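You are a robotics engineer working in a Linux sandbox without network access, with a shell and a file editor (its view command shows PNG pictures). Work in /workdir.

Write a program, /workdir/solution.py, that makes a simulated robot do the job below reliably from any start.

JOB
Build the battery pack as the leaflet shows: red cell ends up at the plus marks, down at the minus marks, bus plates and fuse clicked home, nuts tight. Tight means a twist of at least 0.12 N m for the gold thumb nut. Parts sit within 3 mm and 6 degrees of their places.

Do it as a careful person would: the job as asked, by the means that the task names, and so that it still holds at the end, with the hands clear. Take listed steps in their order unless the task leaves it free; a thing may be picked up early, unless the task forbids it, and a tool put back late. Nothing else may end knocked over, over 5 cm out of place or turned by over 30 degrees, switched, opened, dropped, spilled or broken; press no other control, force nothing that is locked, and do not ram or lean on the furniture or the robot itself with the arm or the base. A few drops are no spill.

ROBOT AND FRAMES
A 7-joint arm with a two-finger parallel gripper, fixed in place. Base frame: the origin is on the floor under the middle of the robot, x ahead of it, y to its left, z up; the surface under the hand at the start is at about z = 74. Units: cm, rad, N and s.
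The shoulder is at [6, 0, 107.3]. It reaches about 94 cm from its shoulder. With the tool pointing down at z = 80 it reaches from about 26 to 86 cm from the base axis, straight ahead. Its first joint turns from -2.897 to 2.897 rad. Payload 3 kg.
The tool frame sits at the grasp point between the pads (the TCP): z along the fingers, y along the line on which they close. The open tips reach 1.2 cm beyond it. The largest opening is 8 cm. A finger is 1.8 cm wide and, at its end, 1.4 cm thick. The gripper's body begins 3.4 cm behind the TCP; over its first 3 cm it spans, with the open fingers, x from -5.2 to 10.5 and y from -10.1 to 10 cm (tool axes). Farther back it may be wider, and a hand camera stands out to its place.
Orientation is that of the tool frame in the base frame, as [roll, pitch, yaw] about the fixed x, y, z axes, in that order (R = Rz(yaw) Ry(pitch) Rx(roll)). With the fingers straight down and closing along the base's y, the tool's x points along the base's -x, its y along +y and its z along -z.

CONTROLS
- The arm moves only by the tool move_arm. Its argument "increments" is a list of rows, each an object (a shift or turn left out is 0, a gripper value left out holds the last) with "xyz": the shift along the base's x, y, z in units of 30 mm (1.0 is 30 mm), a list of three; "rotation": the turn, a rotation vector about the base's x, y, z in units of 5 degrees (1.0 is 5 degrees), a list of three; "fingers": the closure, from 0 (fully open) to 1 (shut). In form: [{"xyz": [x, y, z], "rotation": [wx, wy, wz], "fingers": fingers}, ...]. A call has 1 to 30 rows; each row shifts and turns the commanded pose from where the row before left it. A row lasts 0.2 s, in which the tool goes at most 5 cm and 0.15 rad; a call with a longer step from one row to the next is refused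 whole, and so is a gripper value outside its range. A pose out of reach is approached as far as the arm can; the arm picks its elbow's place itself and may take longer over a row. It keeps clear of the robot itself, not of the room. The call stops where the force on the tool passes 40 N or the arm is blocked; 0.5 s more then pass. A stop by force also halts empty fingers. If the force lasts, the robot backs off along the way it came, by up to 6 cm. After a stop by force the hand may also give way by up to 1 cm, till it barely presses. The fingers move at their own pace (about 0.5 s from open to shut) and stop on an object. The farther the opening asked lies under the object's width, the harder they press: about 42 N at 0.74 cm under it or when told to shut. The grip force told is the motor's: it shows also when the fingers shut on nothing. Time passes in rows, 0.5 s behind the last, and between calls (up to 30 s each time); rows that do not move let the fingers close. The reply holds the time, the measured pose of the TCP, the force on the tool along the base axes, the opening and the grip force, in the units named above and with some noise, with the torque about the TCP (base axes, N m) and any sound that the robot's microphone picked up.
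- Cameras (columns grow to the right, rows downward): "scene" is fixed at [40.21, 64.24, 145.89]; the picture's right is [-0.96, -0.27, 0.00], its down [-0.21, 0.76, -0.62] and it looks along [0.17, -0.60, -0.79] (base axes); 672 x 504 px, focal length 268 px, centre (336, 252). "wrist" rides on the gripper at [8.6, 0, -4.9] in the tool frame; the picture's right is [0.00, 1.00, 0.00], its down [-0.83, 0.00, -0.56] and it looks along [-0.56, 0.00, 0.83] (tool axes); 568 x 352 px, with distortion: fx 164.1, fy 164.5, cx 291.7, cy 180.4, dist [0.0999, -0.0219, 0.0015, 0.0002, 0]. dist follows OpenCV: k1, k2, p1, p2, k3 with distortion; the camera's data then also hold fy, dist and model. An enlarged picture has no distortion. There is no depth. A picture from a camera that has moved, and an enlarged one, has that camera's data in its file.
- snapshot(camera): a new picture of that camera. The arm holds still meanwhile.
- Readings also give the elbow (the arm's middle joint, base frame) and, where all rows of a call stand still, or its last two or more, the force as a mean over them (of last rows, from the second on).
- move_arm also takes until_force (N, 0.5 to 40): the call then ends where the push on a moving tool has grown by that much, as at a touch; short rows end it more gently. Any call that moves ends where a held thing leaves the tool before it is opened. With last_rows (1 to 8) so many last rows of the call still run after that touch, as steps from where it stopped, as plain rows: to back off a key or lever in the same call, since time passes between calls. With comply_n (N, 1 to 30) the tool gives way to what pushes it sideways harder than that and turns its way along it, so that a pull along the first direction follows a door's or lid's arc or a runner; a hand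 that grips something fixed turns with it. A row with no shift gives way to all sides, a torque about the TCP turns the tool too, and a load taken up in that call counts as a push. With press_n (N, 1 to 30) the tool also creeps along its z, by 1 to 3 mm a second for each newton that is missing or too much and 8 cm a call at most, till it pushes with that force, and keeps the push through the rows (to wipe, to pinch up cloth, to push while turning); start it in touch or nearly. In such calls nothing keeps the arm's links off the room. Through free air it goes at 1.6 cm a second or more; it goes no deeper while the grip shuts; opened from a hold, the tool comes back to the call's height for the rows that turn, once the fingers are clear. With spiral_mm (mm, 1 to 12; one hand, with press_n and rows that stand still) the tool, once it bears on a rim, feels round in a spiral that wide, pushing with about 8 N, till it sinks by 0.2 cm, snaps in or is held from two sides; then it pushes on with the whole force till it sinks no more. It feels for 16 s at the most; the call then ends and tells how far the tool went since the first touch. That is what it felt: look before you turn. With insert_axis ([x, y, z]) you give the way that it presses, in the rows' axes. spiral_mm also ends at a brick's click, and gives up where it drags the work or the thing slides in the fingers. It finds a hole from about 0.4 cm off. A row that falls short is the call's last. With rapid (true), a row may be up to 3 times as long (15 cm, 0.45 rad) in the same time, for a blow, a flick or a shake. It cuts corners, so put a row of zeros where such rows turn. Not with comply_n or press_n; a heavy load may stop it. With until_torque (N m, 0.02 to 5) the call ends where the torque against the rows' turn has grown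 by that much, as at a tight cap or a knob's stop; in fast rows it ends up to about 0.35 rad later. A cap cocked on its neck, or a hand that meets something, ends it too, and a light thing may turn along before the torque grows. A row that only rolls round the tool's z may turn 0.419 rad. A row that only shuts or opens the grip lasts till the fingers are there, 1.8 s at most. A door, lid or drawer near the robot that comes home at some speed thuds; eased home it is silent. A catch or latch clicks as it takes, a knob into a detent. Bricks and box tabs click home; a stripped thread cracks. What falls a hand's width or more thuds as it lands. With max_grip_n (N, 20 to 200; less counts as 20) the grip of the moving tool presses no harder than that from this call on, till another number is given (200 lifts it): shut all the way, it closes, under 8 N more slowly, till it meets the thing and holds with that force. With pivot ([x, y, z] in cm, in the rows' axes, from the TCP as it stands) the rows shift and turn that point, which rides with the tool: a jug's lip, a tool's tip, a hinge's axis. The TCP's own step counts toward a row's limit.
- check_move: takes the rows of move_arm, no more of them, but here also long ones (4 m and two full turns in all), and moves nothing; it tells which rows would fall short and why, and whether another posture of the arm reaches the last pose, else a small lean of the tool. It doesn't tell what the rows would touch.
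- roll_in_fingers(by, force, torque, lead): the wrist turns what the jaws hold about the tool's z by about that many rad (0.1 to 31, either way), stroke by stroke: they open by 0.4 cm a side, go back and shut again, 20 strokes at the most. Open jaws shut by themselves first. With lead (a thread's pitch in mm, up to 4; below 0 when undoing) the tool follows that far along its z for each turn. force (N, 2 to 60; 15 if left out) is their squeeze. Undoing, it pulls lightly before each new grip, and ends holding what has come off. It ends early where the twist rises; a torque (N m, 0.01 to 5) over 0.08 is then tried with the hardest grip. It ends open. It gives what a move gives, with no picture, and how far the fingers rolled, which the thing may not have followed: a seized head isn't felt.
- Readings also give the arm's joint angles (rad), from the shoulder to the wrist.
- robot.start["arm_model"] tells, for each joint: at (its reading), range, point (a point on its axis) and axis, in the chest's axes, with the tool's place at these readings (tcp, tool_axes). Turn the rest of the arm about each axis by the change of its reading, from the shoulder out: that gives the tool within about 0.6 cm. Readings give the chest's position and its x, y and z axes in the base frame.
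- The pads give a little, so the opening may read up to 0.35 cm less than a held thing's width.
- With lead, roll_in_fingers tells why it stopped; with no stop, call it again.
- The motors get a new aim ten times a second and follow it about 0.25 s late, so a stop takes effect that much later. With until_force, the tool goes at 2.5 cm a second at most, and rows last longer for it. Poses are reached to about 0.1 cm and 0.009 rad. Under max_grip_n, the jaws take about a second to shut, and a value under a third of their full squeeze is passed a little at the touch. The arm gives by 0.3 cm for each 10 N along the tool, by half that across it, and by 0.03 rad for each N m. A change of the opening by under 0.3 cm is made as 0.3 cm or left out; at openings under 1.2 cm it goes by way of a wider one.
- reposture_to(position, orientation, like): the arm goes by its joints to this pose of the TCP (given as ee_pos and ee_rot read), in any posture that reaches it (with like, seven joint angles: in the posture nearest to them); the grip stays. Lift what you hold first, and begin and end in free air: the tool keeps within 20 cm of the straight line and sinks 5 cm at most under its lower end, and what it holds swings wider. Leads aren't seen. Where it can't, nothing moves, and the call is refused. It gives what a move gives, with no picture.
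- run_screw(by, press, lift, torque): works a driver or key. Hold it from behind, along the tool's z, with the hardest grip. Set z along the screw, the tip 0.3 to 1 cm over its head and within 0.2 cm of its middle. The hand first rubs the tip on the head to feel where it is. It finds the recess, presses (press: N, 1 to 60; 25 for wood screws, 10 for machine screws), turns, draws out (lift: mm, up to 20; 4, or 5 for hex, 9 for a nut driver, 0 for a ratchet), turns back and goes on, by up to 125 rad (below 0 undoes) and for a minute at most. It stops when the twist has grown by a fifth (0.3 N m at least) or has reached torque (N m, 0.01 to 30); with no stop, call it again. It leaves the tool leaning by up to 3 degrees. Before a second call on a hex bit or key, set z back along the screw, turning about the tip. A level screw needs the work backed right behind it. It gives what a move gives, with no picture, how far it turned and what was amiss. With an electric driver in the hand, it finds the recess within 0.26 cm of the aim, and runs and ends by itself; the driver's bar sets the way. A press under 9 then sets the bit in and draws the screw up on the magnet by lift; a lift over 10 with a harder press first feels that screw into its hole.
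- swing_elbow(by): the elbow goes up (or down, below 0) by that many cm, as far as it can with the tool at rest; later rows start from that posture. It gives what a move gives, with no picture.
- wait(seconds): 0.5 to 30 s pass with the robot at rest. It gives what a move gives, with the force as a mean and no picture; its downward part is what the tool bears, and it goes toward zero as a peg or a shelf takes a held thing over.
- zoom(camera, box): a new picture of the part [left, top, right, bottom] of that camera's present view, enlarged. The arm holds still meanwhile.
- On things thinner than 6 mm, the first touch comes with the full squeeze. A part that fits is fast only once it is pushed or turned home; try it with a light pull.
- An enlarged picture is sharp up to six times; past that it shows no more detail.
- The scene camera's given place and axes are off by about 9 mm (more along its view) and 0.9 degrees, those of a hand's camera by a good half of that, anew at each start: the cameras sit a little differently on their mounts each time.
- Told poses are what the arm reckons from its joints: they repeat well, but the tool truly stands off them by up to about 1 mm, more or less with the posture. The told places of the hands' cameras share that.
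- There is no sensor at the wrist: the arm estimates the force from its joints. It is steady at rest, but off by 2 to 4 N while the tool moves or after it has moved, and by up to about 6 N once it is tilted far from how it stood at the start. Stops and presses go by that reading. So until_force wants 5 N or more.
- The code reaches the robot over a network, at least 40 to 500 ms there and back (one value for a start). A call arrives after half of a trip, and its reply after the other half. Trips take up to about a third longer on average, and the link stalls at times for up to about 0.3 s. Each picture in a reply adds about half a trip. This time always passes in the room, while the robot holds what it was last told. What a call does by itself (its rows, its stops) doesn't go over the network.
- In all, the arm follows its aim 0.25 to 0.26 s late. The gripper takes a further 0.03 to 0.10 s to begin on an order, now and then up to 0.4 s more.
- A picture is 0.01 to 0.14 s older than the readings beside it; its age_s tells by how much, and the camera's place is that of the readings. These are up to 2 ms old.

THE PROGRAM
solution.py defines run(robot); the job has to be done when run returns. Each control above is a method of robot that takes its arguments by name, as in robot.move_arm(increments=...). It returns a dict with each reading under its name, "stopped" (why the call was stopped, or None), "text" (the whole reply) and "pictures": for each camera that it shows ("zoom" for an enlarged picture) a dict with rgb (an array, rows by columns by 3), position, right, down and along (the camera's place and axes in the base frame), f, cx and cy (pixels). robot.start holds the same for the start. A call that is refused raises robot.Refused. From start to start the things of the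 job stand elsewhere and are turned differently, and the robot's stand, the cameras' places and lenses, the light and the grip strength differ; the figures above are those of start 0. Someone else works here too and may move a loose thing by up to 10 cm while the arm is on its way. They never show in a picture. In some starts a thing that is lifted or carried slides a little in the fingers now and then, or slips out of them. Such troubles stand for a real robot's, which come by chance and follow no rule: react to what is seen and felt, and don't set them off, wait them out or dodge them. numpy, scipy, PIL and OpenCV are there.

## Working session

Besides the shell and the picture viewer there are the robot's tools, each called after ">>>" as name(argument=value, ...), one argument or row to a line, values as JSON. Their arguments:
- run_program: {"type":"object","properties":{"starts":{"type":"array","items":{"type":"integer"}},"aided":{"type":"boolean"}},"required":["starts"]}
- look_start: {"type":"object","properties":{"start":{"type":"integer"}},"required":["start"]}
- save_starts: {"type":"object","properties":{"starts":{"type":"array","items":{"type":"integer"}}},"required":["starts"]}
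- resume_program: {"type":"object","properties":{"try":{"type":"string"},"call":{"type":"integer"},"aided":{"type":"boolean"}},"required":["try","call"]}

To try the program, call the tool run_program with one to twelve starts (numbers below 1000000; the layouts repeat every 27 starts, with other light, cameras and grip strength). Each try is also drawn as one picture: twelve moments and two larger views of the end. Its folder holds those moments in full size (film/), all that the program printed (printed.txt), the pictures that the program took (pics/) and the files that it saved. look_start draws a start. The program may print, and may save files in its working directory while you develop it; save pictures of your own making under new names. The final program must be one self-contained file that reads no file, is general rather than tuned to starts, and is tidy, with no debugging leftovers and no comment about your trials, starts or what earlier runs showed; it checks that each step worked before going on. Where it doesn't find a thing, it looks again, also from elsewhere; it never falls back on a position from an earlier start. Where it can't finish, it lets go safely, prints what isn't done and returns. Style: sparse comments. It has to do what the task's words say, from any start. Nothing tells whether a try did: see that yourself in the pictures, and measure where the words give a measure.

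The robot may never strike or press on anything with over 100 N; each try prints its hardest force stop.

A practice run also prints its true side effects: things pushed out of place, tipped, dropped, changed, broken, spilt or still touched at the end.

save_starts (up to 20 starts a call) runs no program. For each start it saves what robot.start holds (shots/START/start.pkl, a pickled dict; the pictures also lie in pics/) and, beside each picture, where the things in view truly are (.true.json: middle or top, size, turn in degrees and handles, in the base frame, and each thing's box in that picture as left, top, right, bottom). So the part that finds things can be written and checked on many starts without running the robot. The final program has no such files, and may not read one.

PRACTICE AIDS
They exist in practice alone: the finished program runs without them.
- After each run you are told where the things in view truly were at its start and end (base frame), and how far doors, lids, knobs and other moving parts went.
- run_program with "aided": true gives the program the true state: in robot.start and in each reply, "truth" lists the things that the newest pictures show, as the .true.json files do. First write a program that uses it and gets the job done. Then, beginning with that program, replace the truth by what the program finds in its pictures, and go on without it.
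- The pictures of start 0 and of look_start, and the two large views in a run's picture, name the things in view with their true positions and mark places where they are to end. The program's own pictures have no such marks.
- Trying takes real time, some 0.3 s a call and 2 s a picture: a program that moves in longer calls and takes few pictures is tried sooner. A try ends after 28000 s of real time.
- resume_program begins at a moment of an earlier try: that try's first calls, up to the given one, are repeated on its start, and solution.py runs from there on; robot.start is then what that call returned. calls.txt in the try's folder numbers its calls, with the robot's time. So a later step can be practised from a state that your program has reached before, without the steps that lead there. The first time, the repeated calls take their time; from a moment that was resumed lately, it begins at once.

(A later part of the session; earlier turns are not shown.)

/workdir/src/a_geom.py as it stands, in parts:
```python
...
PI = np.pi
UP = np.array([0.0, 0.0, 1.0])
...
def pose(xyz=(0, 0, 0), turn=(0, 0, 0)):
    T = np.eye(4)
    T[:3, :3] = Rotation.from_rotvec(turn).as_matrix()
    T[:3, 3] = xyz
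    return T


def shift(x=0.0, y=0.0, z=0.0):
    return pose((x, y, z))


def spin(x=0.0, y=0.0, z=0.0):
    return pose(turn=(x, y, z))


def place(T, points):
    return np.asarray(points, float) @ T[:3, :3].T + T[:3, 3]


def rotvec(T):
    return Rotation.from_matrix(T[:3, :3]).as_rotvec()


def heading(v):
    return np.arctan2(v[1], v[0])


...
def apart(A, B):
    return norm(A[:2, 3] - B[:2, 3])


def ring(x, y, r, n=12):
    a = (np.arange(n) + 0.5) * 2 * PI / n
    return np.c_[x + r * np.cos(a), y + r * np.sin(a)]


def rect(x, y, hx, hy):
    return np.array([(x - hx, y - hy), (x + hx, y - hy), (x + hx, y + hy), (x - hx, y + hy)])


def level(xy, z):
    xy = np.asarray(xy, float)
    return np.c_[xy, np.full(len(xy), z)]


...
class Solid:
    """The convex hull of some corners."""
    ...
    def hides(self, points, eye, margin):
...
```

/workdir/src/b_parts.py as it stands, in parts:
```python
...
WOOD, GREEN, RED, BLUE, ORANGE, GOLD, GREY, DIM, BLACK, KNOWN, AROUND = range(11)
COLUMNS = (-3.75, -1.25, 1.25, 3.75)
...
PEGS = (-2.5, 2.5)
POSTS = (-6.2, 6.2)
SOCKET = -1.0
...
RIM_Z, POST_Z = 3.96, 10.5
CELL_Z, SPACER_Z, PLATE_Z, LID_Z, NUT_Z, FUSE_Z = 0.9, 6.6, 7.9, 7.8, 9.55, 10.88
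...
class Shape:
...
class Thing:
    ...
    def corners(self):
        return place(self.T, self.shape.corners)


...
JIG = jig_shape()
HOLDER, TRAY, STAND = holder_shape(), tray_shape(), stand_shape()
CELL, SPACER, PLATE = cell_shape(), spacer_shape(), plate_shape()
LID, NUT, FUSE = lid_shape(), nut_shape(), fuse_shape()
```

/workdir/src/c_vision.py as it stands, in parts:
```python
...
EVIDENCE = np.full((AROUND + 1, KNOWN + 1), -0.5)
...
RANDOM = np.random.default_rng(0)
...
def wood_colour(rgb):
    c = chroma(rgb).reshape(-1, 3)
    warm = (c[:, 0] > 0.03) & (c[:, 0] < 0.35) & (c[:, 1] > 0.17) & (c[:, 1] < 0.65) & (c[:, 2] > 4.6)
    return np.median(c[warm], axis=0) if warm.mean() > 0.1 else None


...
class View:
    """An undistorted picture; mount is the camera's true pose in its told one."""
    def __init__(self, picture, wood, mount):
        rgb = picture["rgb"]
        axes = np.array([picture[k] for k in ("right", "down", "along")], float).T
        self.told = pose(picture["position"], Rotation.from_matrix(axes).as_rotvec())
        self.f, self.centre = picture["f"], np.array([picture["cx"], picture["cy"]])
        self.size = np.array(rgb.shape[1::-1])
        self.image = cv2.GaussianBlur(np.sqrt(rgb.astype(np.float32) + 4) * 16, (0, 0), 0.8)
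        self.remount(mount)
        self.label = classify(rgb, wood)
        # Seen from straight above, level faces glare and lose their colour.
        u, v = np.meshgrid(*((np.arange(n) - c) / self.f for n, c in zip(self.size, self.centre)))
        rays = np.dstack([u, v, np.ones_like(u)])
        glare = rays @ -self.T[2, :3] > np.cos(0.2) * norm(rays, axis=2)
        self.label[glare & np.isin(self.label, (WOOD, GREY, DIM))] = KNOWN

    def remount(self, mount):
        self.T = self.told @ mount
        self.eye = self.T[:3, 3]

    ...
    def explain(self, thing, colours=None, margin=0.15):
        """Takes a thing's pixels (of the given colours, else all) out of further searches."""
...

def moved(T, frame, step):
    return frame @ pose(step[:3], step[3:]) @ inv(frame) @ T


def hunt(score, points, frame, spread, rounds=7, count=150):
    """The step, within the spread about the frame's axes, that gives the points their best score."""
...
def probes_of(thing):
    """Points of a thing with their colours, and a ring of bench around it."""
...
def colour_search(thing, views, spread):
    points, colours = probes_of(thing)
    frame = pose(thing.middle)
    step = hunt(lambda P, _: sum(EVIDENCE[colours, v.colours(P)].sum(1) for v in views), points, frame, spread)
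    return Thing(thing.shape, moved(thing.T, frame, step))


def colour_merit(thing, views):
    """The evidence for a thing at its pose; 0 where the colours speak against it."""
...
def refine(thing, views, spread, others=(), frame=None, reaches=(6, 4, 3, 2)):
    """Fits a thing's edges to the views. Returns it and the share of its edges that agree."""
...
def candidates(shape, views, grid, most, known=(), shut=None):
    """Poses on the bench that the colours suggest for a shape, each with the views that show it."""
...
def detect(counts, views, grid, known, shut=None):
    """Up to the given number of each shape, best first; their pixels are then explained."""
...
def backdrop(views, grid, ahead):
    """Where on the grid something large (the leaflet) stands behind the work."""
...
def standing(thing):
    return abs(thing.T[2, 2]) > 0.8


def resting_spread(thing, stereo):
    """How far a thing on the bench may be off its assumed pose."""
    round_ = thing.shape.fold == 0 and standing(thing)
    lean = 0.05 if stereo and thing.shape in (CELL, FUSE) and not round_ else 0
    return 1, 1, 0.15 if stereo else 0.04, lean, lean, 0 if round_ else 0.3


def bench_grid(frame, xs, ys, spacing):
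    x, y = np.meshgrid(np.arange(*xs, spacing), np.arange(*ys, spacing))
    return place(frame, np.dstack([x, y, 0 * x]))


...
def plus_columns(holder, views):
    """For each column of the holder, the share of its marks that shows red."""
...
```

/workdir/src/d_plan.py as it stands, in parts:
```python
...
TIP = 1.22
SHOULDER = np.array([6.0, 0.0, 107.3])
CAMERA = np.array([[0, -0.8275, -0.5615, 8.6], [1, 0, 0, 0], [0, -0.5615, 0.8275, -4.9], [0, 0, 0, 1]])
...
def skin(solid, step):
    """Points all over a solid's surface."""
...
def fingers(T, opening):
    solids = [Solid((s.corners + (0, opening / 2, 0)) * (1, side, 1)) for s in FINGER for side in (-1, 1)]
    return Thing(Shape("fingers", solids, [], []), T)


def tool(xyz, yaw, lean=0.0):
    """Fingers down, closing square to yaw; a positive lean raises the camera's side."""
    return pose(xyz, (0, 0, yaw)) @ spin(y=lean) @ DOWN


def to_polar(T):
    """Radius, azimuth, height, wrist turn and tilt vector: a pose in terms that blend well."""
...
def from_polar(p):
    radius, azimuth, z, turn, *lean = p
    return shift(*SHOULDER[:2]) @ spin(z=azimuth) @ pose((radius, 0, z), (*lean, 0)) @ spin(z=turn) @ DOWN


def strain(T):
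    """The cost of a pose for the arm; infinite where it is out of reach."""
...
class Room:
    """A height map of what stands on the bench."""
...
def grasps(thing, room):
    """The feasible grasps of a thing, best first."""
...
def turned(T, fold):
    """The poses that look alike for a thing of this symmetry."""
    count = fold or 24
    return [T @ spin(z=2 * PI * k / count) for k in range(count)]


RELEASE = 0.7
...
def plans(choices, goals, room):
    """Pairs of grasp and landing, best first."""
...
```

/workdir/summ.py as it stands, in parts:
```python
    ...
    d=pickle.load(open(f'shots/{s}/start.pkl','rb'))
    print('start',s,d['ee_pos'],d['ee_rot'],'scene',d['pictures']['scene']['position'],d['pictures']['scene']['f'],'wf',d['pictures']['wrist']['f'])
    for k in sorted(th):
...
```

View /workdir/pics/m.png

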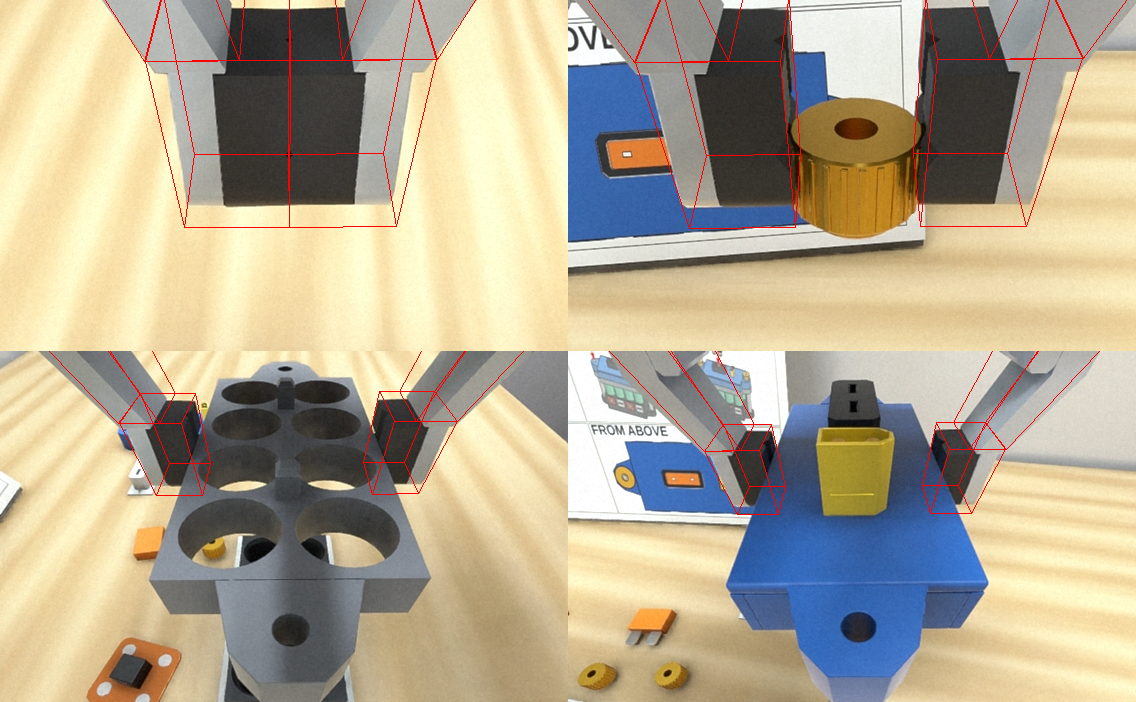

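```bash
cd /workdir; cat > src/e_arm.py <<'EOF'


# ---------------------------------------------------------------- the arm

class Setback(Exception):
    """A step went wrong; it may be tried again after a fresh look."""


class Arm:
    def __init__(self, robot):
        self.robot = robot
        self.state = robot.start
        self.clicks = 0

    @property
    def T(self):
        return pose(self.state["ee_pos"], Rotation.from_euler("xyz", self.state["ee_rot"]).as_rotvec())

    @property
    def opening(self):
        return self.state["gripper_width"]

    def call(self, name, **arguments):
        self.state = getattr(self.robot, name)(**arguments)
        heard = [row for row in self.state["text"].splitlines() if row.startswith("heard")]
        self.clicks += any(word in row for row in heard for word in ("snap", "click"))
        stopped = self.state["stopped"] or ""
        DEBUG(name, self.state, arguments)
        if "left the tool" in stopped:
            raise Setback("the part left the fingers")
        return stopped

    @staticmethod
    def rows(poses):
        return [{"xyz": ((B - A)[:3, 3] / 3).tolist(), "rotation": (np.degrees(rotvec(B @ inv(A))) / 5).tolist()}
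                for A, B in zip(poses, poses[1:])]

    @staticmethod
    def paced(poses, step, ease):
        """The way through the poses in steps of a row's length, eased in and out."""
        moves = [(B[:3, 3] - A[:3, 3], rotvec(B @ inv(A))) for A, B in zip(poses, poses[1:])]
        run = np.r_[0, np.cumsum([max(norm(d) / step, norm(r) / 0.125, 1e-6) for d, r in moves])]
        sizes = np.ones(int(np.ceil(run[-1])))
        if ease and run[-1] > 0.5:
            sizes = np.r_[0.3, 0.6, sizes[1:], 0.6, 0.3]
        result = [poses[0]]
        for s in np.cumsum(sizes) / sizes.sum() * run[-1]:
            k = min(np.searchsorted(run, s, "right"), len(moves)) - 1
            share = (s - run[k]) / (run[k + 1] - run[k])
            T = pose(turn=share * moves[k][1]) @ poses[k]
            T[:3, 3] = poses[k][:3, 3] + share * moves[k][0]
            result.append(T)
        return result

    def follow(self, legs, step=3.5, **options):
        """Moves along each leg in turn. Returns why it stopped, if it did."""
        rows = [row for leg in legs for row in self.rows(self.paced(leg, step, not options))]
        size = int(np.ceil(len(rows) / np.ceil(len(rows) / 30)))
        for k in range(0, len(rows), size):
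            stopped = self.call("move_arm", increments=rows[k:k + size], **options)
            if stopped:
                return stopped
        return ""

    def go(self, T, step=3.5):
        if self.follow([[self.T, T]], step):
            raise Setback("the arm was stopped")

    def travel(self, route, step=3.5):
        if self.follow([route[:2], route[1:-1], route[-2:]], step):
            raise Setback("the arm was stopped")
        if norm((self.T - route[-1])[:3, 3]) > 1.5 or norm(rotvec(self.T @ inv(route[-1]))) > 0.08:
            raise Setback("the arm fell short")

    def reaches(self, route):
        poses = route[:1] + route[1:-1][::len(route) // 14 + 1] + route[-2:]
        return "would fall short" not in self.robot.check_move(increments=self.rows(poses))

    def settle(self, T, tolerance=0.04):
        for k in range(6):
            now = self.T
            off, turn = (T - now)[:3, 3], rotvec(T @ inv(now))
            if norm(off[:2]) < tolerance and abs(off[2]) < 0.2 and norm(turn) < 0.15 * tolerance:
                return
            gain = 1.0 if norm(off) > 0.3 else 0.75
            aim = pose(turn=gain * turn) @ now
            aim[:3, 3] = now[:3, 3] + gain * off
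            self.go(aim, 1.5)

    def rise(self, distance, step=2.0):
        self.go(shift(z=distance) @ self.T, step)

    def lower(self, z, force=8, step=0.4):
        """Goes straight down to a height or till it touches; tells whether it touched."""
        now = self.T
        return bool(self.follow([[now, shift(z=z - now[2, 3]) @ now]], step, until_force=force))

    def feel(self, force, reach):
        """Presses down and feels round for a hole."""
        self.call("move_arm", increments=[{}] * 3, press_n=force, spiral_mm=reach, insert_axis=[0, 0, -1])

    def grip(self, opening):
        self.call("move_arm", increments=[{"fingers": float(np.clip(1 - opening / 8, 0, 1))}])

    def picture(self, box):
        return self.robot.zoom(camera="wrist", box=[int(b) for b in box])["pictures"]["zoom"]
EOF
cat > src/f_job.py <<'EOF'


# ---------------------------------------------------------------- the job

BENCH_Z = 74.0
SEARCH_BOX, SURVEY_BOX = (100, 0, 480, 235), (112, 4, 472, 226)
STOCK = {CELL: 8, SPACER: 1, PLATE: 2, LID: 1, NUT: 2, FUSE: 1}


@dataclass(eq=False)
class Slot:
    """A place in the pack, in the holder's frame."""
    name: str
    shape: Shape
    T: np.ndarray
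    entry: float            # how far above its seat the part first meets the pack
    done: bool = False


def slots():
    """The places of the pack in the leaflet's order."""
    result = []
    for red_up in (True, False):
        for x, y in product(COLUMNS[not red_up::2], (1.25, -1.25)):
            T = shift(x, y, CELL_Z + 3.5) @ spin(x=0 if red_up else PI)
            result.append(Slot(f"red-{'up' if red_up else 'down'} cell at ({x}, {y})", CELL, T, RIM_Z - CELL_Z))
    result.append(Slot("spacer", SPACER, shift(z=SPACER_Z), POST_Z - SPACER_Z))
    result += [Slot(f"bus plate {k + 1}", PLATE, shift(x, 0, PLATE_Z), 0.6) for k, x in enumerate(PEGS)]
    result.append(Slot("lid", LID, shift(z=LID_Z), POST_Z - LID_Z))
    result += [Slot(f"nut {k + 1}", NUT, shift(x, 0, NUT_Z), POST_Z - NUT_Z) for k, x in enumerate(POSTS)]
    result.append(Slot("fuse", FUSE, shift(SOCKET, 0, FUSE_Z), 1.25))
    return result


def faces(thing, T):
    """Whether a thing stands the same way up as the pose."""
    return thing.T[:3, 2] @ T[:3, 2] > 0.8


class Job:
    def __init__(self, robot):
        self.arm = Arm(robot)
        self.lens = robot.start["pictures"]["wrist"]
        self.mount = np.eye(4)
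        self.wood = None
        self.holder = None
        self.slots = slots()
        self.fixtures, self.loose = [], []
        self.spots = []
        self.held = None        # the shape and grasp of what is in the fingers
        self.stale = True

    # -- what is known

    @property
    def bench(self):
        return self.holder.T[2, 3]

    def seat(self, slot):
        return self.holder.T @ slot.T

    def pack(self):
        return [self.holder] + [Thing(s.shape, self.seat(s)) for s in self.slots if s.done]

    def things(self, without=None):
        return [t for t in self.pack() + self.fixtures + self.loose if t is not without]

    def room(self, without=None):
        return Room(self.holder.T[:3, 3], self.things(without))

    def hand(self):
        return fingers(self.arm.T, self.arm.opening)

    def in_hand(self):
        shape, grasp = self.held
        return Thing(shape, self.arm.T @ grasp.held)

    # -- moving about

    def route(self, start, goal, room, held):
        load = np.zeros((0, 3))
        if held:
            load = place(held[1].held, np.vstack([skin(s, 0.7) for s in held[0].solids]))
        return room.route(start, goal, self.arm.opening, load)

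    def travel(self, goal, room=None):
        route = self.route(self.arm.T, goal, room or self.room(), self.held)
        if route is None:
            raise Setback("no free way for the hand")
        self.arm.travel(route, 3.0 if self.held else 4.0)

    # -- looking

    def view(self, box):
        view = View(self.arm.picture(box), self.wood, self.mount)
        view.explain(self.hand())
        return view

    def zoom(self, points, pad):
        """An enlarged picture of some points and what is round them."""
        q = place(inv(self.arm.T @ CAMERA @ self.mount), points)
        q = (q[:, None] + level(ring(0, 0, pad, 8), 0)).reshape(-1, 3)
        xy = q[:, :2] / np.maximum(q[:, 2:], 1)
        r2 = np.minimum((xy ** 2).sum(1, keepdims=True), 2.5)
        k1, k2 = self.lens["dist"][:2]
        uv = xy * (1 + k1 * r2 + k2 * r2 ** 2) * self.lens["f"] + (self.lens["cx"], self.lens["cy"])
        size = np.array(self.lens["rgb"].shape[1::-1])
        half = size * np.clip((np.ptp(uv, axis=0) / size).max(), 1 / 5, 0.75) / 2
        middle = np.clip((uv.min(0) + uv.max(0)) / 2, half, size - half)
        return self.view(np.r_[middle - half, middle + half])

    def look_at(self, thing, like, others, distance):
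        """Goes to a pose, turned much like a given one, with a clear view of a thing."""
        room = self.room()
        points = thing.middle + 0.8 * (thing.corners - thing.middle)
        points = points[points[:, 2] > thing.middle[2] - 0.5]
        options = []
        for yaw, lean, far in product(np.arange(12) * PI / 6, (0, -0.3, -0.55, 0.3), (distance, distance + 5)):
            T = tool(thing.middle, heading(-like[:2, 0]) + yaw, lean) @ shift(0.8, 0, -far)
            eye = place(T, CAMERA[:3, 3])
            steep = np.arctan2(norm((eye - thing.middle)[:2]), eye[2] - thing.middle[2])
            cost = strain(T) + norm(rotvec(T @ inv(like))) + 12 * max(0.4 - steep, 0) + 0.1 * far
            if cost < np.inf:
                options.append((cost, T, eye))
        best = (np.inf, None)
        for cost, T, eye in sorted(options, key=lambda o: o[0]):
            if cost < best[0] and room.cost(T, 8, 8) < np.inf:
                hidden = np.zeros(len(points), bool)
                for other in others:
                    back = inv(other.T)
                    for solid in other.shape.solids:
                        hidden |= solid.hides(place(back, points), place(back, eye), 0.1)
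                best = min(best, (cost + 8 * hidden.mean(), T), key=lambda b: b[0])
        if best[1] is None:
            raise Setback(f"no place to look at the {thing.shape.name} from")
        self.travel(best[1], room)
        return self.zoom(thing.corners, 1.5)

    def find_holder(self):
        """Sweeps the bench for the holder, then calibrates the camera on it."""
        arm = self.arm
        arm.grip(8)
        scene = arm.robot.start["pictures"]["scene"]
        ahead = scene["position"] + scene["along"] * (BENCH_Z - scene["position"][2]) / scene["along"][2]
        first = heading(ahead[:2] - SHOULDER[:2])
        for radius, turn in product((46, 58), (0, 0.6, -0.6, 1.2, -1.2, 1.8, -1.8)):
            if abs(first + turn) > 2:
                continue
            self.glide(from_polar((radius, first + turn, BENCH_Z + 34, 0, 0, 0)))
            picture = arm.picture(SEARCH_BOX)
            self.wood = wood_colour(picture["rgb"])
            if self.wood is not None:
                self.holder = find_holder(View(picture, self.wood, self.mount), BENCH_Z)
                if self.holder and self.calibrate():
                    return True
        return False

    def glide(self, goal):
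        """A move well above the bench."""
        a, b = to_polar(self.arm.T), to_polar(goal)
        across = [from_polar(np.r_[p[:2], max(a[2], b[2]), p[3:]]) for p in np.linspace(a, b, 12)]
        self.arm.travel([self.arm.T, *across, goal], 4.0)

    def calibrate(self):
        views = []
        ahead = heading(self.holder.T[:2, 3] - SHOULDER[:2])
        for turn, side in ((0, 7), (0, -7), (-1.4, 0), (1.57, 0), (3.0, 0)):
            T = tool(self.holder.T[:3, 3] + 19 * UP, ahead + turn) @ shift(y=side)
            self.glide(T)
            views.append(self.zoom(place(self.holder.T, level(rect(0, 0, 7, 2.7), 4)), 3.5))
        result = calibrate(self.holder, views)
        if result is None:
            return False
        mount, holder, jig = result
        red = plus_columns(holder, views) > 0.3
        if red[1]:
            holder.T, red = holder.T @ spin(z=PI), red[::-1]
        if list(red) != [True, False, True, False]:
            return False
        self.mount, self.holder, self.fixtures = mount, holder, [jig]
        self.wood = np.median([w for w in (self.wood, *(v.wood for v in views)) if w is not None], axis=0)
        self.touch_post()
        return True

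    def touch_post(self):
        """Ties the heights that the camera sees to those that the fingers feel."""
        arm = self.arm
        tip = place(self.holder.T, (POSTS[0], 0, POST_Z))
        arm.grip(0)
        self.glide(tool(tip + (TIP + 2) * UP, heading(tip[:2] - SHOULDER[:2])) @ shift(y=0.5))
        if arm.lower(tip[2] + TIP - 1.5, 6, 0.15):
            error = arm.T[2, 3] + 0.03 - TIP - tip[2]
            DEBUG("touch", error)
            self.mount = inv(CAMERA) @ shift(z=-error) @ CAMERA @ self.mount
            for thing in (self.holder, *self.fixtures):
                thing.T = shift(z=error) @ thing.T
        arm.rise(4)

    def survey(self, wide=False):
        """Finds all that is not yet in the pack."""
        centre = self.holder.T[:3, 3]
        ahead = self.holder.T[:3, 1] * np.sign(self.holder.T[:2, 1] @ (centre - SHOULDER)[:2])
        frame = pose(centre, (0, 0, heading(ahead)))
        sides = (-45, -27, -9, 9, 27, 45) if wide else (-27, -9, 9, 27)
        self.arm.grip(8)
        views = []
        for k, u in enumerate((-15, -3, 9)):
            for v in sides[::(-1) ** k]:
                for back in range(0, 30, 3):
                    T = tool(place(frame, (u - back, v, 23 + 2 * wide)), heading(ahead) + 0.3 * wide)
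                    if strain(T) < np.inf:
                        self.travel(T)
                        views.append(self.view(SURVEY_BOX))
                        break
        self.read_survey(views, frame, wide)

    def read_survey(self, views, frame, wide):
        ahead = frame[:3, 0]
        grid = bench_grid(frame, (-28, 36), (-58, 58) if wide else (-44, 44), 0.35)
        bare = np.uint8(sum(v.colours(grid) == WOOD for v in views) > 1)
        shut = np.zeros(grid.shape[:2], np.uint8)
        self.fixtures = [t for t in self.fixtures if t.shape in (JIG, TRAY, STAND)]
        for blob in backdrop(views, grid, ahead):
            foot = cv2.convexHull(grid[blob][:, :2].astype(np.float32))[:, 0]
            top = [level(foot + 15 * ahead[:2] + s * frame[:2, 1], self.bench + 30) for s in (-3, 3)]
            wall = Solid(np.vstack([level(foot, self.bench), level(foot, self.bench + 1), *top]))
            self.fixtures.append(Thing(Shape("leaflet", [wall], [], []), np.eye(4)))
            shut |= cv2.dilate(np.uint8(blob), np.ones((5, 5)))
        self.loose = []
        for thing, view in product(self.things(), views):
            if thing.shape.colours:
                view.explain(thing, thing.shape.colours + [RED] * (thing is self.holder))
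        for group in ((TRAY,), (CELL,), (LID,), (PLATE, FUSE), (SPACER,), (STAND,), (NUT,)):
            counts = {s: STOCK.get(s, 1) - sum(t.shape is s for t in self.things()) for s in group}
            known = [t for t in self.things() if t.shape.colours]
            for thing in detect({s: n for s, n in counts.items() if n > 0}, views, grid, known, shut > 0):
                (self.loose if thing.shape in STOCK else self.fixtures).append(thing)
        clear = cv2.distanceTransform(np.pad(bare, 1), cv2.DIST_L2, 5)[1:-1, 1:-1] * 0.35
        self.spots = [(grid[i, j], clear[i, j]) for i, j in np.argwhere(clear > 3.5) if i % 9 == 0 and j % 9 == 0]
        self.stale = False
        DEBUG("survey", self, views)

    def relook(self, thing, like):
        """Checks from close by that a loose thing is where it was, and refines its pose."""
        self.arm.grip(8)
        others = [t for t in self.things(thing) if t.shape.colours and apart(t.T, thing.T) < 25]
        view = self.look_at(thing, like, others, 9 + 0.8 * thing.shape.radius)
        for other in others:
            view.explain(other, other.shape.colours)
        others.append(self.hand())
        guesses = [colour_search(thing, [view], (0.8, 0.8, 0, 0, 0, 0.15)), thing]
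        if thing.shape is NUT:
            grid = bench_grid(shift(*thing.middle[:2], self.bench), (-3, 3), (-3, 3), 0.2)
            guesses += [t for t, _ in candidates(NUT, [view], grid, 1, others)]
        fits = [refine(t, [view], resting_spread(thing, False), others, reaches=(9, 6, 4, 3, 2)) for t in guesses]
        fitted, support = max(fits, key=lambda fit: fit[1])
        DEBUG("relook", view, fitted, support, colour_merit(fitted, [view]), thing, others)
        if support < 0.45 or colour_merit(fitted, [view]) <= 0:
            raise Setback(f"the {thing.shape.name} is no longer where it was seen")
        thing.T = fitted.T

    def measure_held(self):
        """Finds how the part really sits in the fingers."""
        shape, grasp = self.held
        T, hand, thing = self.arm.T, self.hand(), self.in_hand()
        if abs(self.arm.opening - grasp.width + 0.08) > 0.4:
            raise Setback(f"the {shape.name} is not properly in the fingers")
        view = self.zoom(thing.corners, 0.7)
        points, colours = probes_of(thing)
        shown = (colours != AROUND) & (view.colours(points) != KNOWN)
        guesses = [thing]
        if shown.any():
            step = hunt(lambda P, s: EVIDENCE[colours[shown], view.colours(P)].sum(1) - 3 * abs(s).sum(1),
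                        points[shown], T, (0.6, 0, 0.8, 0, 0.35, 0))
            guesses.append(Thing(shape, moved(thing.T, T, step)))
        spread = (0.1, 0.03, 0.1, 0.01, 0.05, 0.01)
        fits = [refine(g, [view], spread, [hand], T, reaches) for g in guesses for reaches in ((6, 4, 3, 2), (20, 14, 9, 6, 4, 3, 2))]
        fitted, support = max(fits, key=lambda fit: fit[1])
        for _ in range(4 if support < 0.6 else 0):
            step = RANDOM.uniform(-1, 1, 6) * (0.3, 0, 0.4, 0, 0.3, 0)
            fit = refine(Thing(shape, moved(fitted.T, T, step)), [view], spread, [hand], T, (20, 14, 9, 6, 4, 3, 2))
            fitted, support = max((fitted, support), fit, key=lambda fit: fit[1])
        DEBUG("held", view, fitted, support, T, grasp, [hand])
        if support > 0.4:
            grasp.held = inv(T) @ fitted.T
        return support > 0.4

    def inspect(self, slot=None):
        """Looks at the pack and updates its pose; tells whether the slot's part sits in its place."""
        self.arm.grip(8)
        pack = self.pack()
        part = Thing(slot.shape, self.seat(slot)) if slot else None
        azimuth = heading(self.holder.T[:2, 3] - SHOULDER[:2])
        across = self.holder.T[:3, 1] * np.sign(np.cos(heading(self.holder.T[:2, 1]) - azimuth))
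        self.travel(tool(place(self.holder.T, (0, 0, 19)) - 1.5 * across, heading(across)))
        view = self.zoom(place(self.holder.T, np.vstack([level(rect(0, 0, 7, 2.7), z) for z in (2, 10)])), 0.8)
        hidden = [self.hand()] + [t for t in self.loose if apart(t.T, self.holder.T) < 15]
        whole = Thing(joined(pack, self.holder.T), self.holder.T)
        fitted, support = refine(whole, [view], (0.1, 0.1, 0.04, 0, 0, 0.02), hidden + [part] * bool(slot))
        DEBUG("pack", view, fitted, support, self.holder, hidden)
        if support > 0.45:
            self.holder.T = shift(z=self.bench - fitted.T[2, 3]) @ fitted.T
        if slot is None:
            return support > 0.45
        rest = Thing(whole.shape, fitted.T)
        part = Thing(slot.shape, fitted.T @ slot.T)
        found, support = refine(part, [view], (0.04, 0.04, 0.3, 0.01, 0.01, 0.03), hidden + [rest], reaches=(9, 6, 4, 3, 2))
        off = found.middle - part.middle
        DEBUG("part", view, found, support, off, hidden + [rest])
        return support > 0.5 and norm(off) < 0.25

    # -- handling

    def goals(self, slot, room):
        """Poses at which the slot's part may be let go, with their costs."""
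        goals = [(T, 0) for T in turned(self.seat(slot), slot.shape.fold)]
        if slot.shape is CELL:
            goals += [(shift(z=1.85) @ T, 3) for T, _ in goals]
        if slot.shape is FUSE:
            goals += [(shift(z=0.45) @ T, 1) for T, _ in goals]
        return goals

    def resting_places(self, thing, rest, room):
        """Poses on bare bench for a thing, with their costs."""
        scored = []
        for spot, clear in self.spots:
            gaps = [norm((t.corners - spot)[:, :2], axis=1).min() for t in self.things(thing)]
            gap = min(clear + 2, *gaps) - thing.shape.radius * (thing.shape is not CELL)
            radius = norm((spot - SHOULDER)[:2])
            if gap > 3 and clear > thing.shape.radius:
                scored.append((0.03 * norm(spot - thing.middle) + 0.35 * max(11 - gap, 0) + 0.12 * max(abs(radius - 52) - 8, 0), spot))
        chosen = []
        for cost, spot in sorted(scored, key=lambda s: s[0]):
            if len(chosen) < 3 and all(norm(spot - other) > 8 for _, other in chosen):
                chosen.append((cost, spot))
        square = heading(self.holder.T[:2, 0])
        upright = thing.shape.fold == 0 and abs(rest[2, 2]) > 0.5
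        return [(pose(spot, (0, 0, square + k * PI / 6)) @ rest, cost + (0 if upright else 1.5 * (k % 3 > 0)))
                for cost, spot in chosen for k in range(12)]

    def choose(self, thing, goals, room):
        """The best grasp and landing that the arm can really reach."""
        choices = grasps(thing, room)
        for cost, grasp, T, goal in plans(choices, goals, room)[:8]:
            there = self.route(self.arm.T, grasp.T, room, None)
            onward = self.route(grasp.T, T, room, (thing.shape, grasp))
            if there and onward and self.arm.reaches(there) and self.arm.reaches(there[:-2:6] + there[-2:] + onward[1:]):
                return cost, grasp, T, goal
        return None

    def pick(self, thing, goals):
        """Picks a thing up for one of the goals; returns that goal."""
        arm, room = self.arm, self.room(thing)
        plan = self.choose(thing, goals, room)
        if plan is None:
            return None
        self.relook(thing, plan[1].T)
        plan = self.choose(thing, goals, room)
        if plan is None:
            return None
        _, grasp, _, goal = plan
        DEBUG("plan", thing, plan)
        tips = grasp.T[2, 3] - TIP - 0.3
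        near = shift(z=max(thing.corners[:, 2].max() - tips, 0) + 0.7) @ grasp.T
        arm.grip(grasp.opening)
        self.travel(near, room)
        arm.settle(near, 0.1)
        if arm.lower(grasp.T[2, 3]):
            if arm.T[2, 3] > grasp.T[2, 3] + 0.35:
                raise Setback(f"the fingers met something above the {thing.shape.name}")
            arm.rise(0.1)
        now = arm.T
        arm.grip(0)
        self.loose.remove(thing)
        if abs(arm.opening - grasp.width + 0.08) > 0.4:
            arm.grip(grasp.opening)
            raise Setback(f"the fingers did not close on the {thing.shape.name}")
        grasp.held = inv(grasp.T) @ shift(z=grasp.T[2, 3] - now[2, 3]) @ grasp.T @ grasp.held
        self.held = thing.shape, grasp
        arm.rise(2.2, 0.8)
        self.measure_held()
        return goal

    def line_up(self, goal, height, room):
        """Brings the held part to a height over its goal, and corrects for how it sits."""
        arm, grasp = self.arm, self.held[1]
        self.travel(shift(z=height + 0.8) @ self.aim(goal), room)
        for _ in range(2):
            before = self.in_hand().corners
            if not self.measure_held():
                raise Setback(f"can't make out the {self.held[0].name} in the fingers")
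            slid = abs(self.in_hand().corners - before).max()
            T = self.aim(goal)
            if room.cost(shift(z=height) @ T, grasp.width, grasp.width) == np.inf:
                raise Setback(f"the {self.held[0].name} has turned too far in the fingers")
            if slid < 0.5:
                break
            self.travel(shift(z=height + 0.8) @ T, room)
        arm.settle(shift(z=height) @ T)
        return T

    def aim(self, goal):
        """The tool's pose that puts the held part at a goal; a round part may turn about its axis."""
        shape, grasp = self.held
        return goal @ inv(grasp.held)

    def let_go(self, rise=3.0):
        self.arm.grip(self.held[1].width + RELEASE)
        self.held = None
        self.arm.rise(rise, 1.2)

    def put_down(self, goal):
        shape, room = self.held[0], self.room()
        T = self.line_up(goal, 1.0, room)
        if not self.arm.lower(T[2, 3] - 0.5, 6, 0.25) or self.arm.T[2, 3] > T[2, 3] + 0.6:
            raise Setback(f"the {shape.name} did not come to rest as expected")
        self.arm.rise(0.05)
        thing = Thing(shape, goal)
        self.let_go(max(thing.corners[:, 2].max() - T[2, 3], 0) + 2.5)
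        self.loose.append(thing)

    def move_aside(self, thing, upright=None):
        """Puts a thing on bare bench: in the wanted attitude if it can, else as it is or on its side."""
        room = self.room(thing)
        rests = thing.shape.rests
        rests = [r for r in rests if upright is not None and faces(Thing(thing.shape, r), upright)] \
            + [r for r in rests if abs(r[2, 2] - thing.T[2, 2]) < 0.5 and (upright is None or abs(r[2, 2] - upright[2, 2]) < 1.5)] \
            + [r for r in rests if abs(r[2, 2]) < 0.5 and thing.shape is CELL]
        for rest in rests:
            places = self.resting_places(thing, rest, room)
            rolls = [shift()]
            if thing.shape.fold == 0 and abs(rest[2, 2]) < 0.5 or not standing(thing) and thing.shape.fold:
                rolls = [spin(z=a) for a in self.rolls(thing)]
            goal = self.pick(thing, [(T @ roll, cost) for T, cost in places for roll in rolls])
            if goal is not None:
                self.put_down(goal)
                return True
        return False

    def rolls(self, thing):
        return (0, PI)

    def insert(self, slot, goal):
        """Lowers the held part into its place; feels for the way in where it meets a rim."""
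        arm = self.arm
        short = goal[2, 3] - self.seat(slot)[2, 3]
        T = self.line_up(goal, slot.entry - short + 0.6, self.room())
        seat = T[2, 3] - short
        enough = {CELL: slot.entry - 0.6, PLATE: 0.3, NUT: 0.68, FUSE: 0.8}.get(slot.shape, 0.35)
        clicks = arm.clicks
        for attempt in range(4):
            arm.lower(T[2, 3] - (0 if short else 0.4), 8, 0.25)
            if arm.T[2, 3] - seat > enough:
                DEBUG("blocked", arm.T[2, 3] - seat)
                arm.feel(10, 3)
                if arm.T[2, 3] - seat > enough:
                    arm.lower(T[2, 3], 12, 0.25)
            if arm.T[2, 3] - seat <= enough:
                break
            arm.rise(seat + slot.entry + 0.6 - arm.T[2, 3], 1.0)
            T = self.line_up(goal, slot.entry - short + 0.6, self.room())
            seat = T[2, 3] - short
        else:
            raise Setback(f"the {slot.shape.name} does not go in")
        DEBUG("in", arm.T[2, 3] - seat)
        if slot.shape is PLATE or slot.shape is FUSE and not short:
            arm.lower(seat - 0.6, 26, 0.1)
            DEBUG("pressed", arm.T[2, 3] - seat)
            arm.rise(0.05)
        if slot.shape is NUT:
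            return self.tighten(slot)
        self.let_go()
        if slot.shape in (PLATE, FUSE) and arm.clicks == clicks:
            self.press_home(slot)
        return slot.shape not in (PLATE, FUSE) or arm.clicks > clicks

    def over(self, slot, height):
        """The best upright pose of the hand over a slot."""
        room, seat = self.room(), self.seat(slot)
        poses = [tool(seat[:3, 3] + height * UP, heading(seat[:2, 0]) + k * PI / 2) for k in range(4)]
        return min(poses, key=lambda T: room.cost(T, self.arm.opening, self.arm.opening) + abs(to_polar(T)[3] - 0.5))

    def press_home(self, slot):
        arm = self.arm
        top = slot.shape.corners[:, 2].max() + TIP
        T = self.over(slot, top + slot.entry + 1)
        self.travel(shift(z=1.5) @ T)
        arm.grip(0)
        arm.settle(T, 0.1)
        arm.lower(self.seat(slot)[2, 3] + top - 0.8, 32, 0.15)
        DEBUG("pressed home", arm.T[2, 3] - self.seat(slot)[2, 3] - top)
        arm.rise(3)

    def tighten(self, slot):
        arm = self.arm
        T = self.over(slot, 0.5 + 0.3 + TIP)
        if norm(rotvec(arm.T @ inv(T))) > 0.03:
            self.let_go(2)
            arm.grip(3)
            self.travel(shift(z=2) @ T)
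            arm.settle(shift(z=2) @ T)
            arm.lower(T[2, 3])
        self.held = None
        for _ in range(5):
            arm.call("roll_in_fingers", by=31, force=15, torque=0.2, lead=0.8)
            text = arm.state["text"]
            if "rose to the torque" in text or "hold nothing" in text:
                break
        DEBUG("tight", arm.T[2, 3] - self.seat(slot)[2, 3] - TIP)
        arm.grip(3)
        arm.rise(3)
        return "rose to the torque" in text

    def fill(self, slot):
        """One go at a slot: fetches a part for it and fits it, or makes one fit to be fetched."""
        if self.stale:
            self.survey()
        if not any(t.shape is slot.shape for t in self.loose):
            self.survey(wide=True)
        seat = self.seat(slot)
        parts = sorted((t for t in self.loose if t.shape is slot.shape), key=lambda t: apart(t.T, seat))
        if not parts:
            raise Setback(f"no {slot.shape.name} in sight")
        ready = [t for t in parts if faces(t, seat) or slot.shape is not CELL]
        for thing in ready:
            goal = self.pick(thing, self.goals(slot, None))
            if goal is not None:
                fitted = self.insert(slot, goal)
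                slot.done = self.inspect(slot) and fitted
                if not slot.done:
                    raise Setback(f"{slot.name} does not sit right")
                return
        for thing in ready + sorted((t for t in parts if t not in ready), key=standing):
            if self.move_aside(thing, seat):
                return
        raise Setback(f"no way to take hold of a {slot.shape.name}")

    def recover(self):
        """Gets the hand empty and clear after a setback."""
        self.stale = True
        self.held = None
        self.arm.grip(self.arm.opening + 1)
        self.arm.rise(max(self.bench + 16 - self.arm.T[2, 3], 1))

    def build(self):
        if not self.find_holder():
            return
        self.survey()
        for thing in [t for t in self.loose if t.shape is CELL and not standing(t)]:
            pass
        for slot in self.slots:
            for _ in range(8):
                try:
                    self.fill(slot)
                except Setback as setback:
                    print(f"{slot.name}: {setback}")
                    self.recover()
                if slot.done:
                    break
            else:
                return


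def run(robot):
    job = Job(robot)
    job.build()
    left = [slot.name for slot in job.slots if not slot.done]
    print("Not done: " + "; ".join(left) if left else "The pack is built.")
EOF
python3 - <<'EOF'
s=open('/workdir/src/c_vision.py').read()
s=s.replace("        self.remount(mount)\n        self.label","        self.remount(mount)\n        self.wood = wood_colour(rgb)\n        self.label")
s=s.replace('''def moved(T, frame, step):''','''def joined(things, T):
    """One shape, in the frame T, for upright things that move together."""
    solids, edges, rods = [], [], []
    for thing in things:
        local = inv(T) @ thing.T
        solids += [Solid(place(local, s.corners)) for s in thing.shape.solids]
        edges += [np.c_[place(local, E[:, :3]), E[:, 3:] @ local[:3, :3].T] for E in thing.shape.edges]
        for x, y, r, z0, z1, n in thing.shape.rods:
            a, b = place(local, [(x, y, z0), (x, y, z1)])
            rods.append((a[0], a[1], r, a[2], b[2], n))
    return Shape("pack", solids, edges, [], rods)


def moved(T, frame, step):''')
open('/workdir/src/c_vision.py','w').write(s)
EOF
```

```text
(no output)
```

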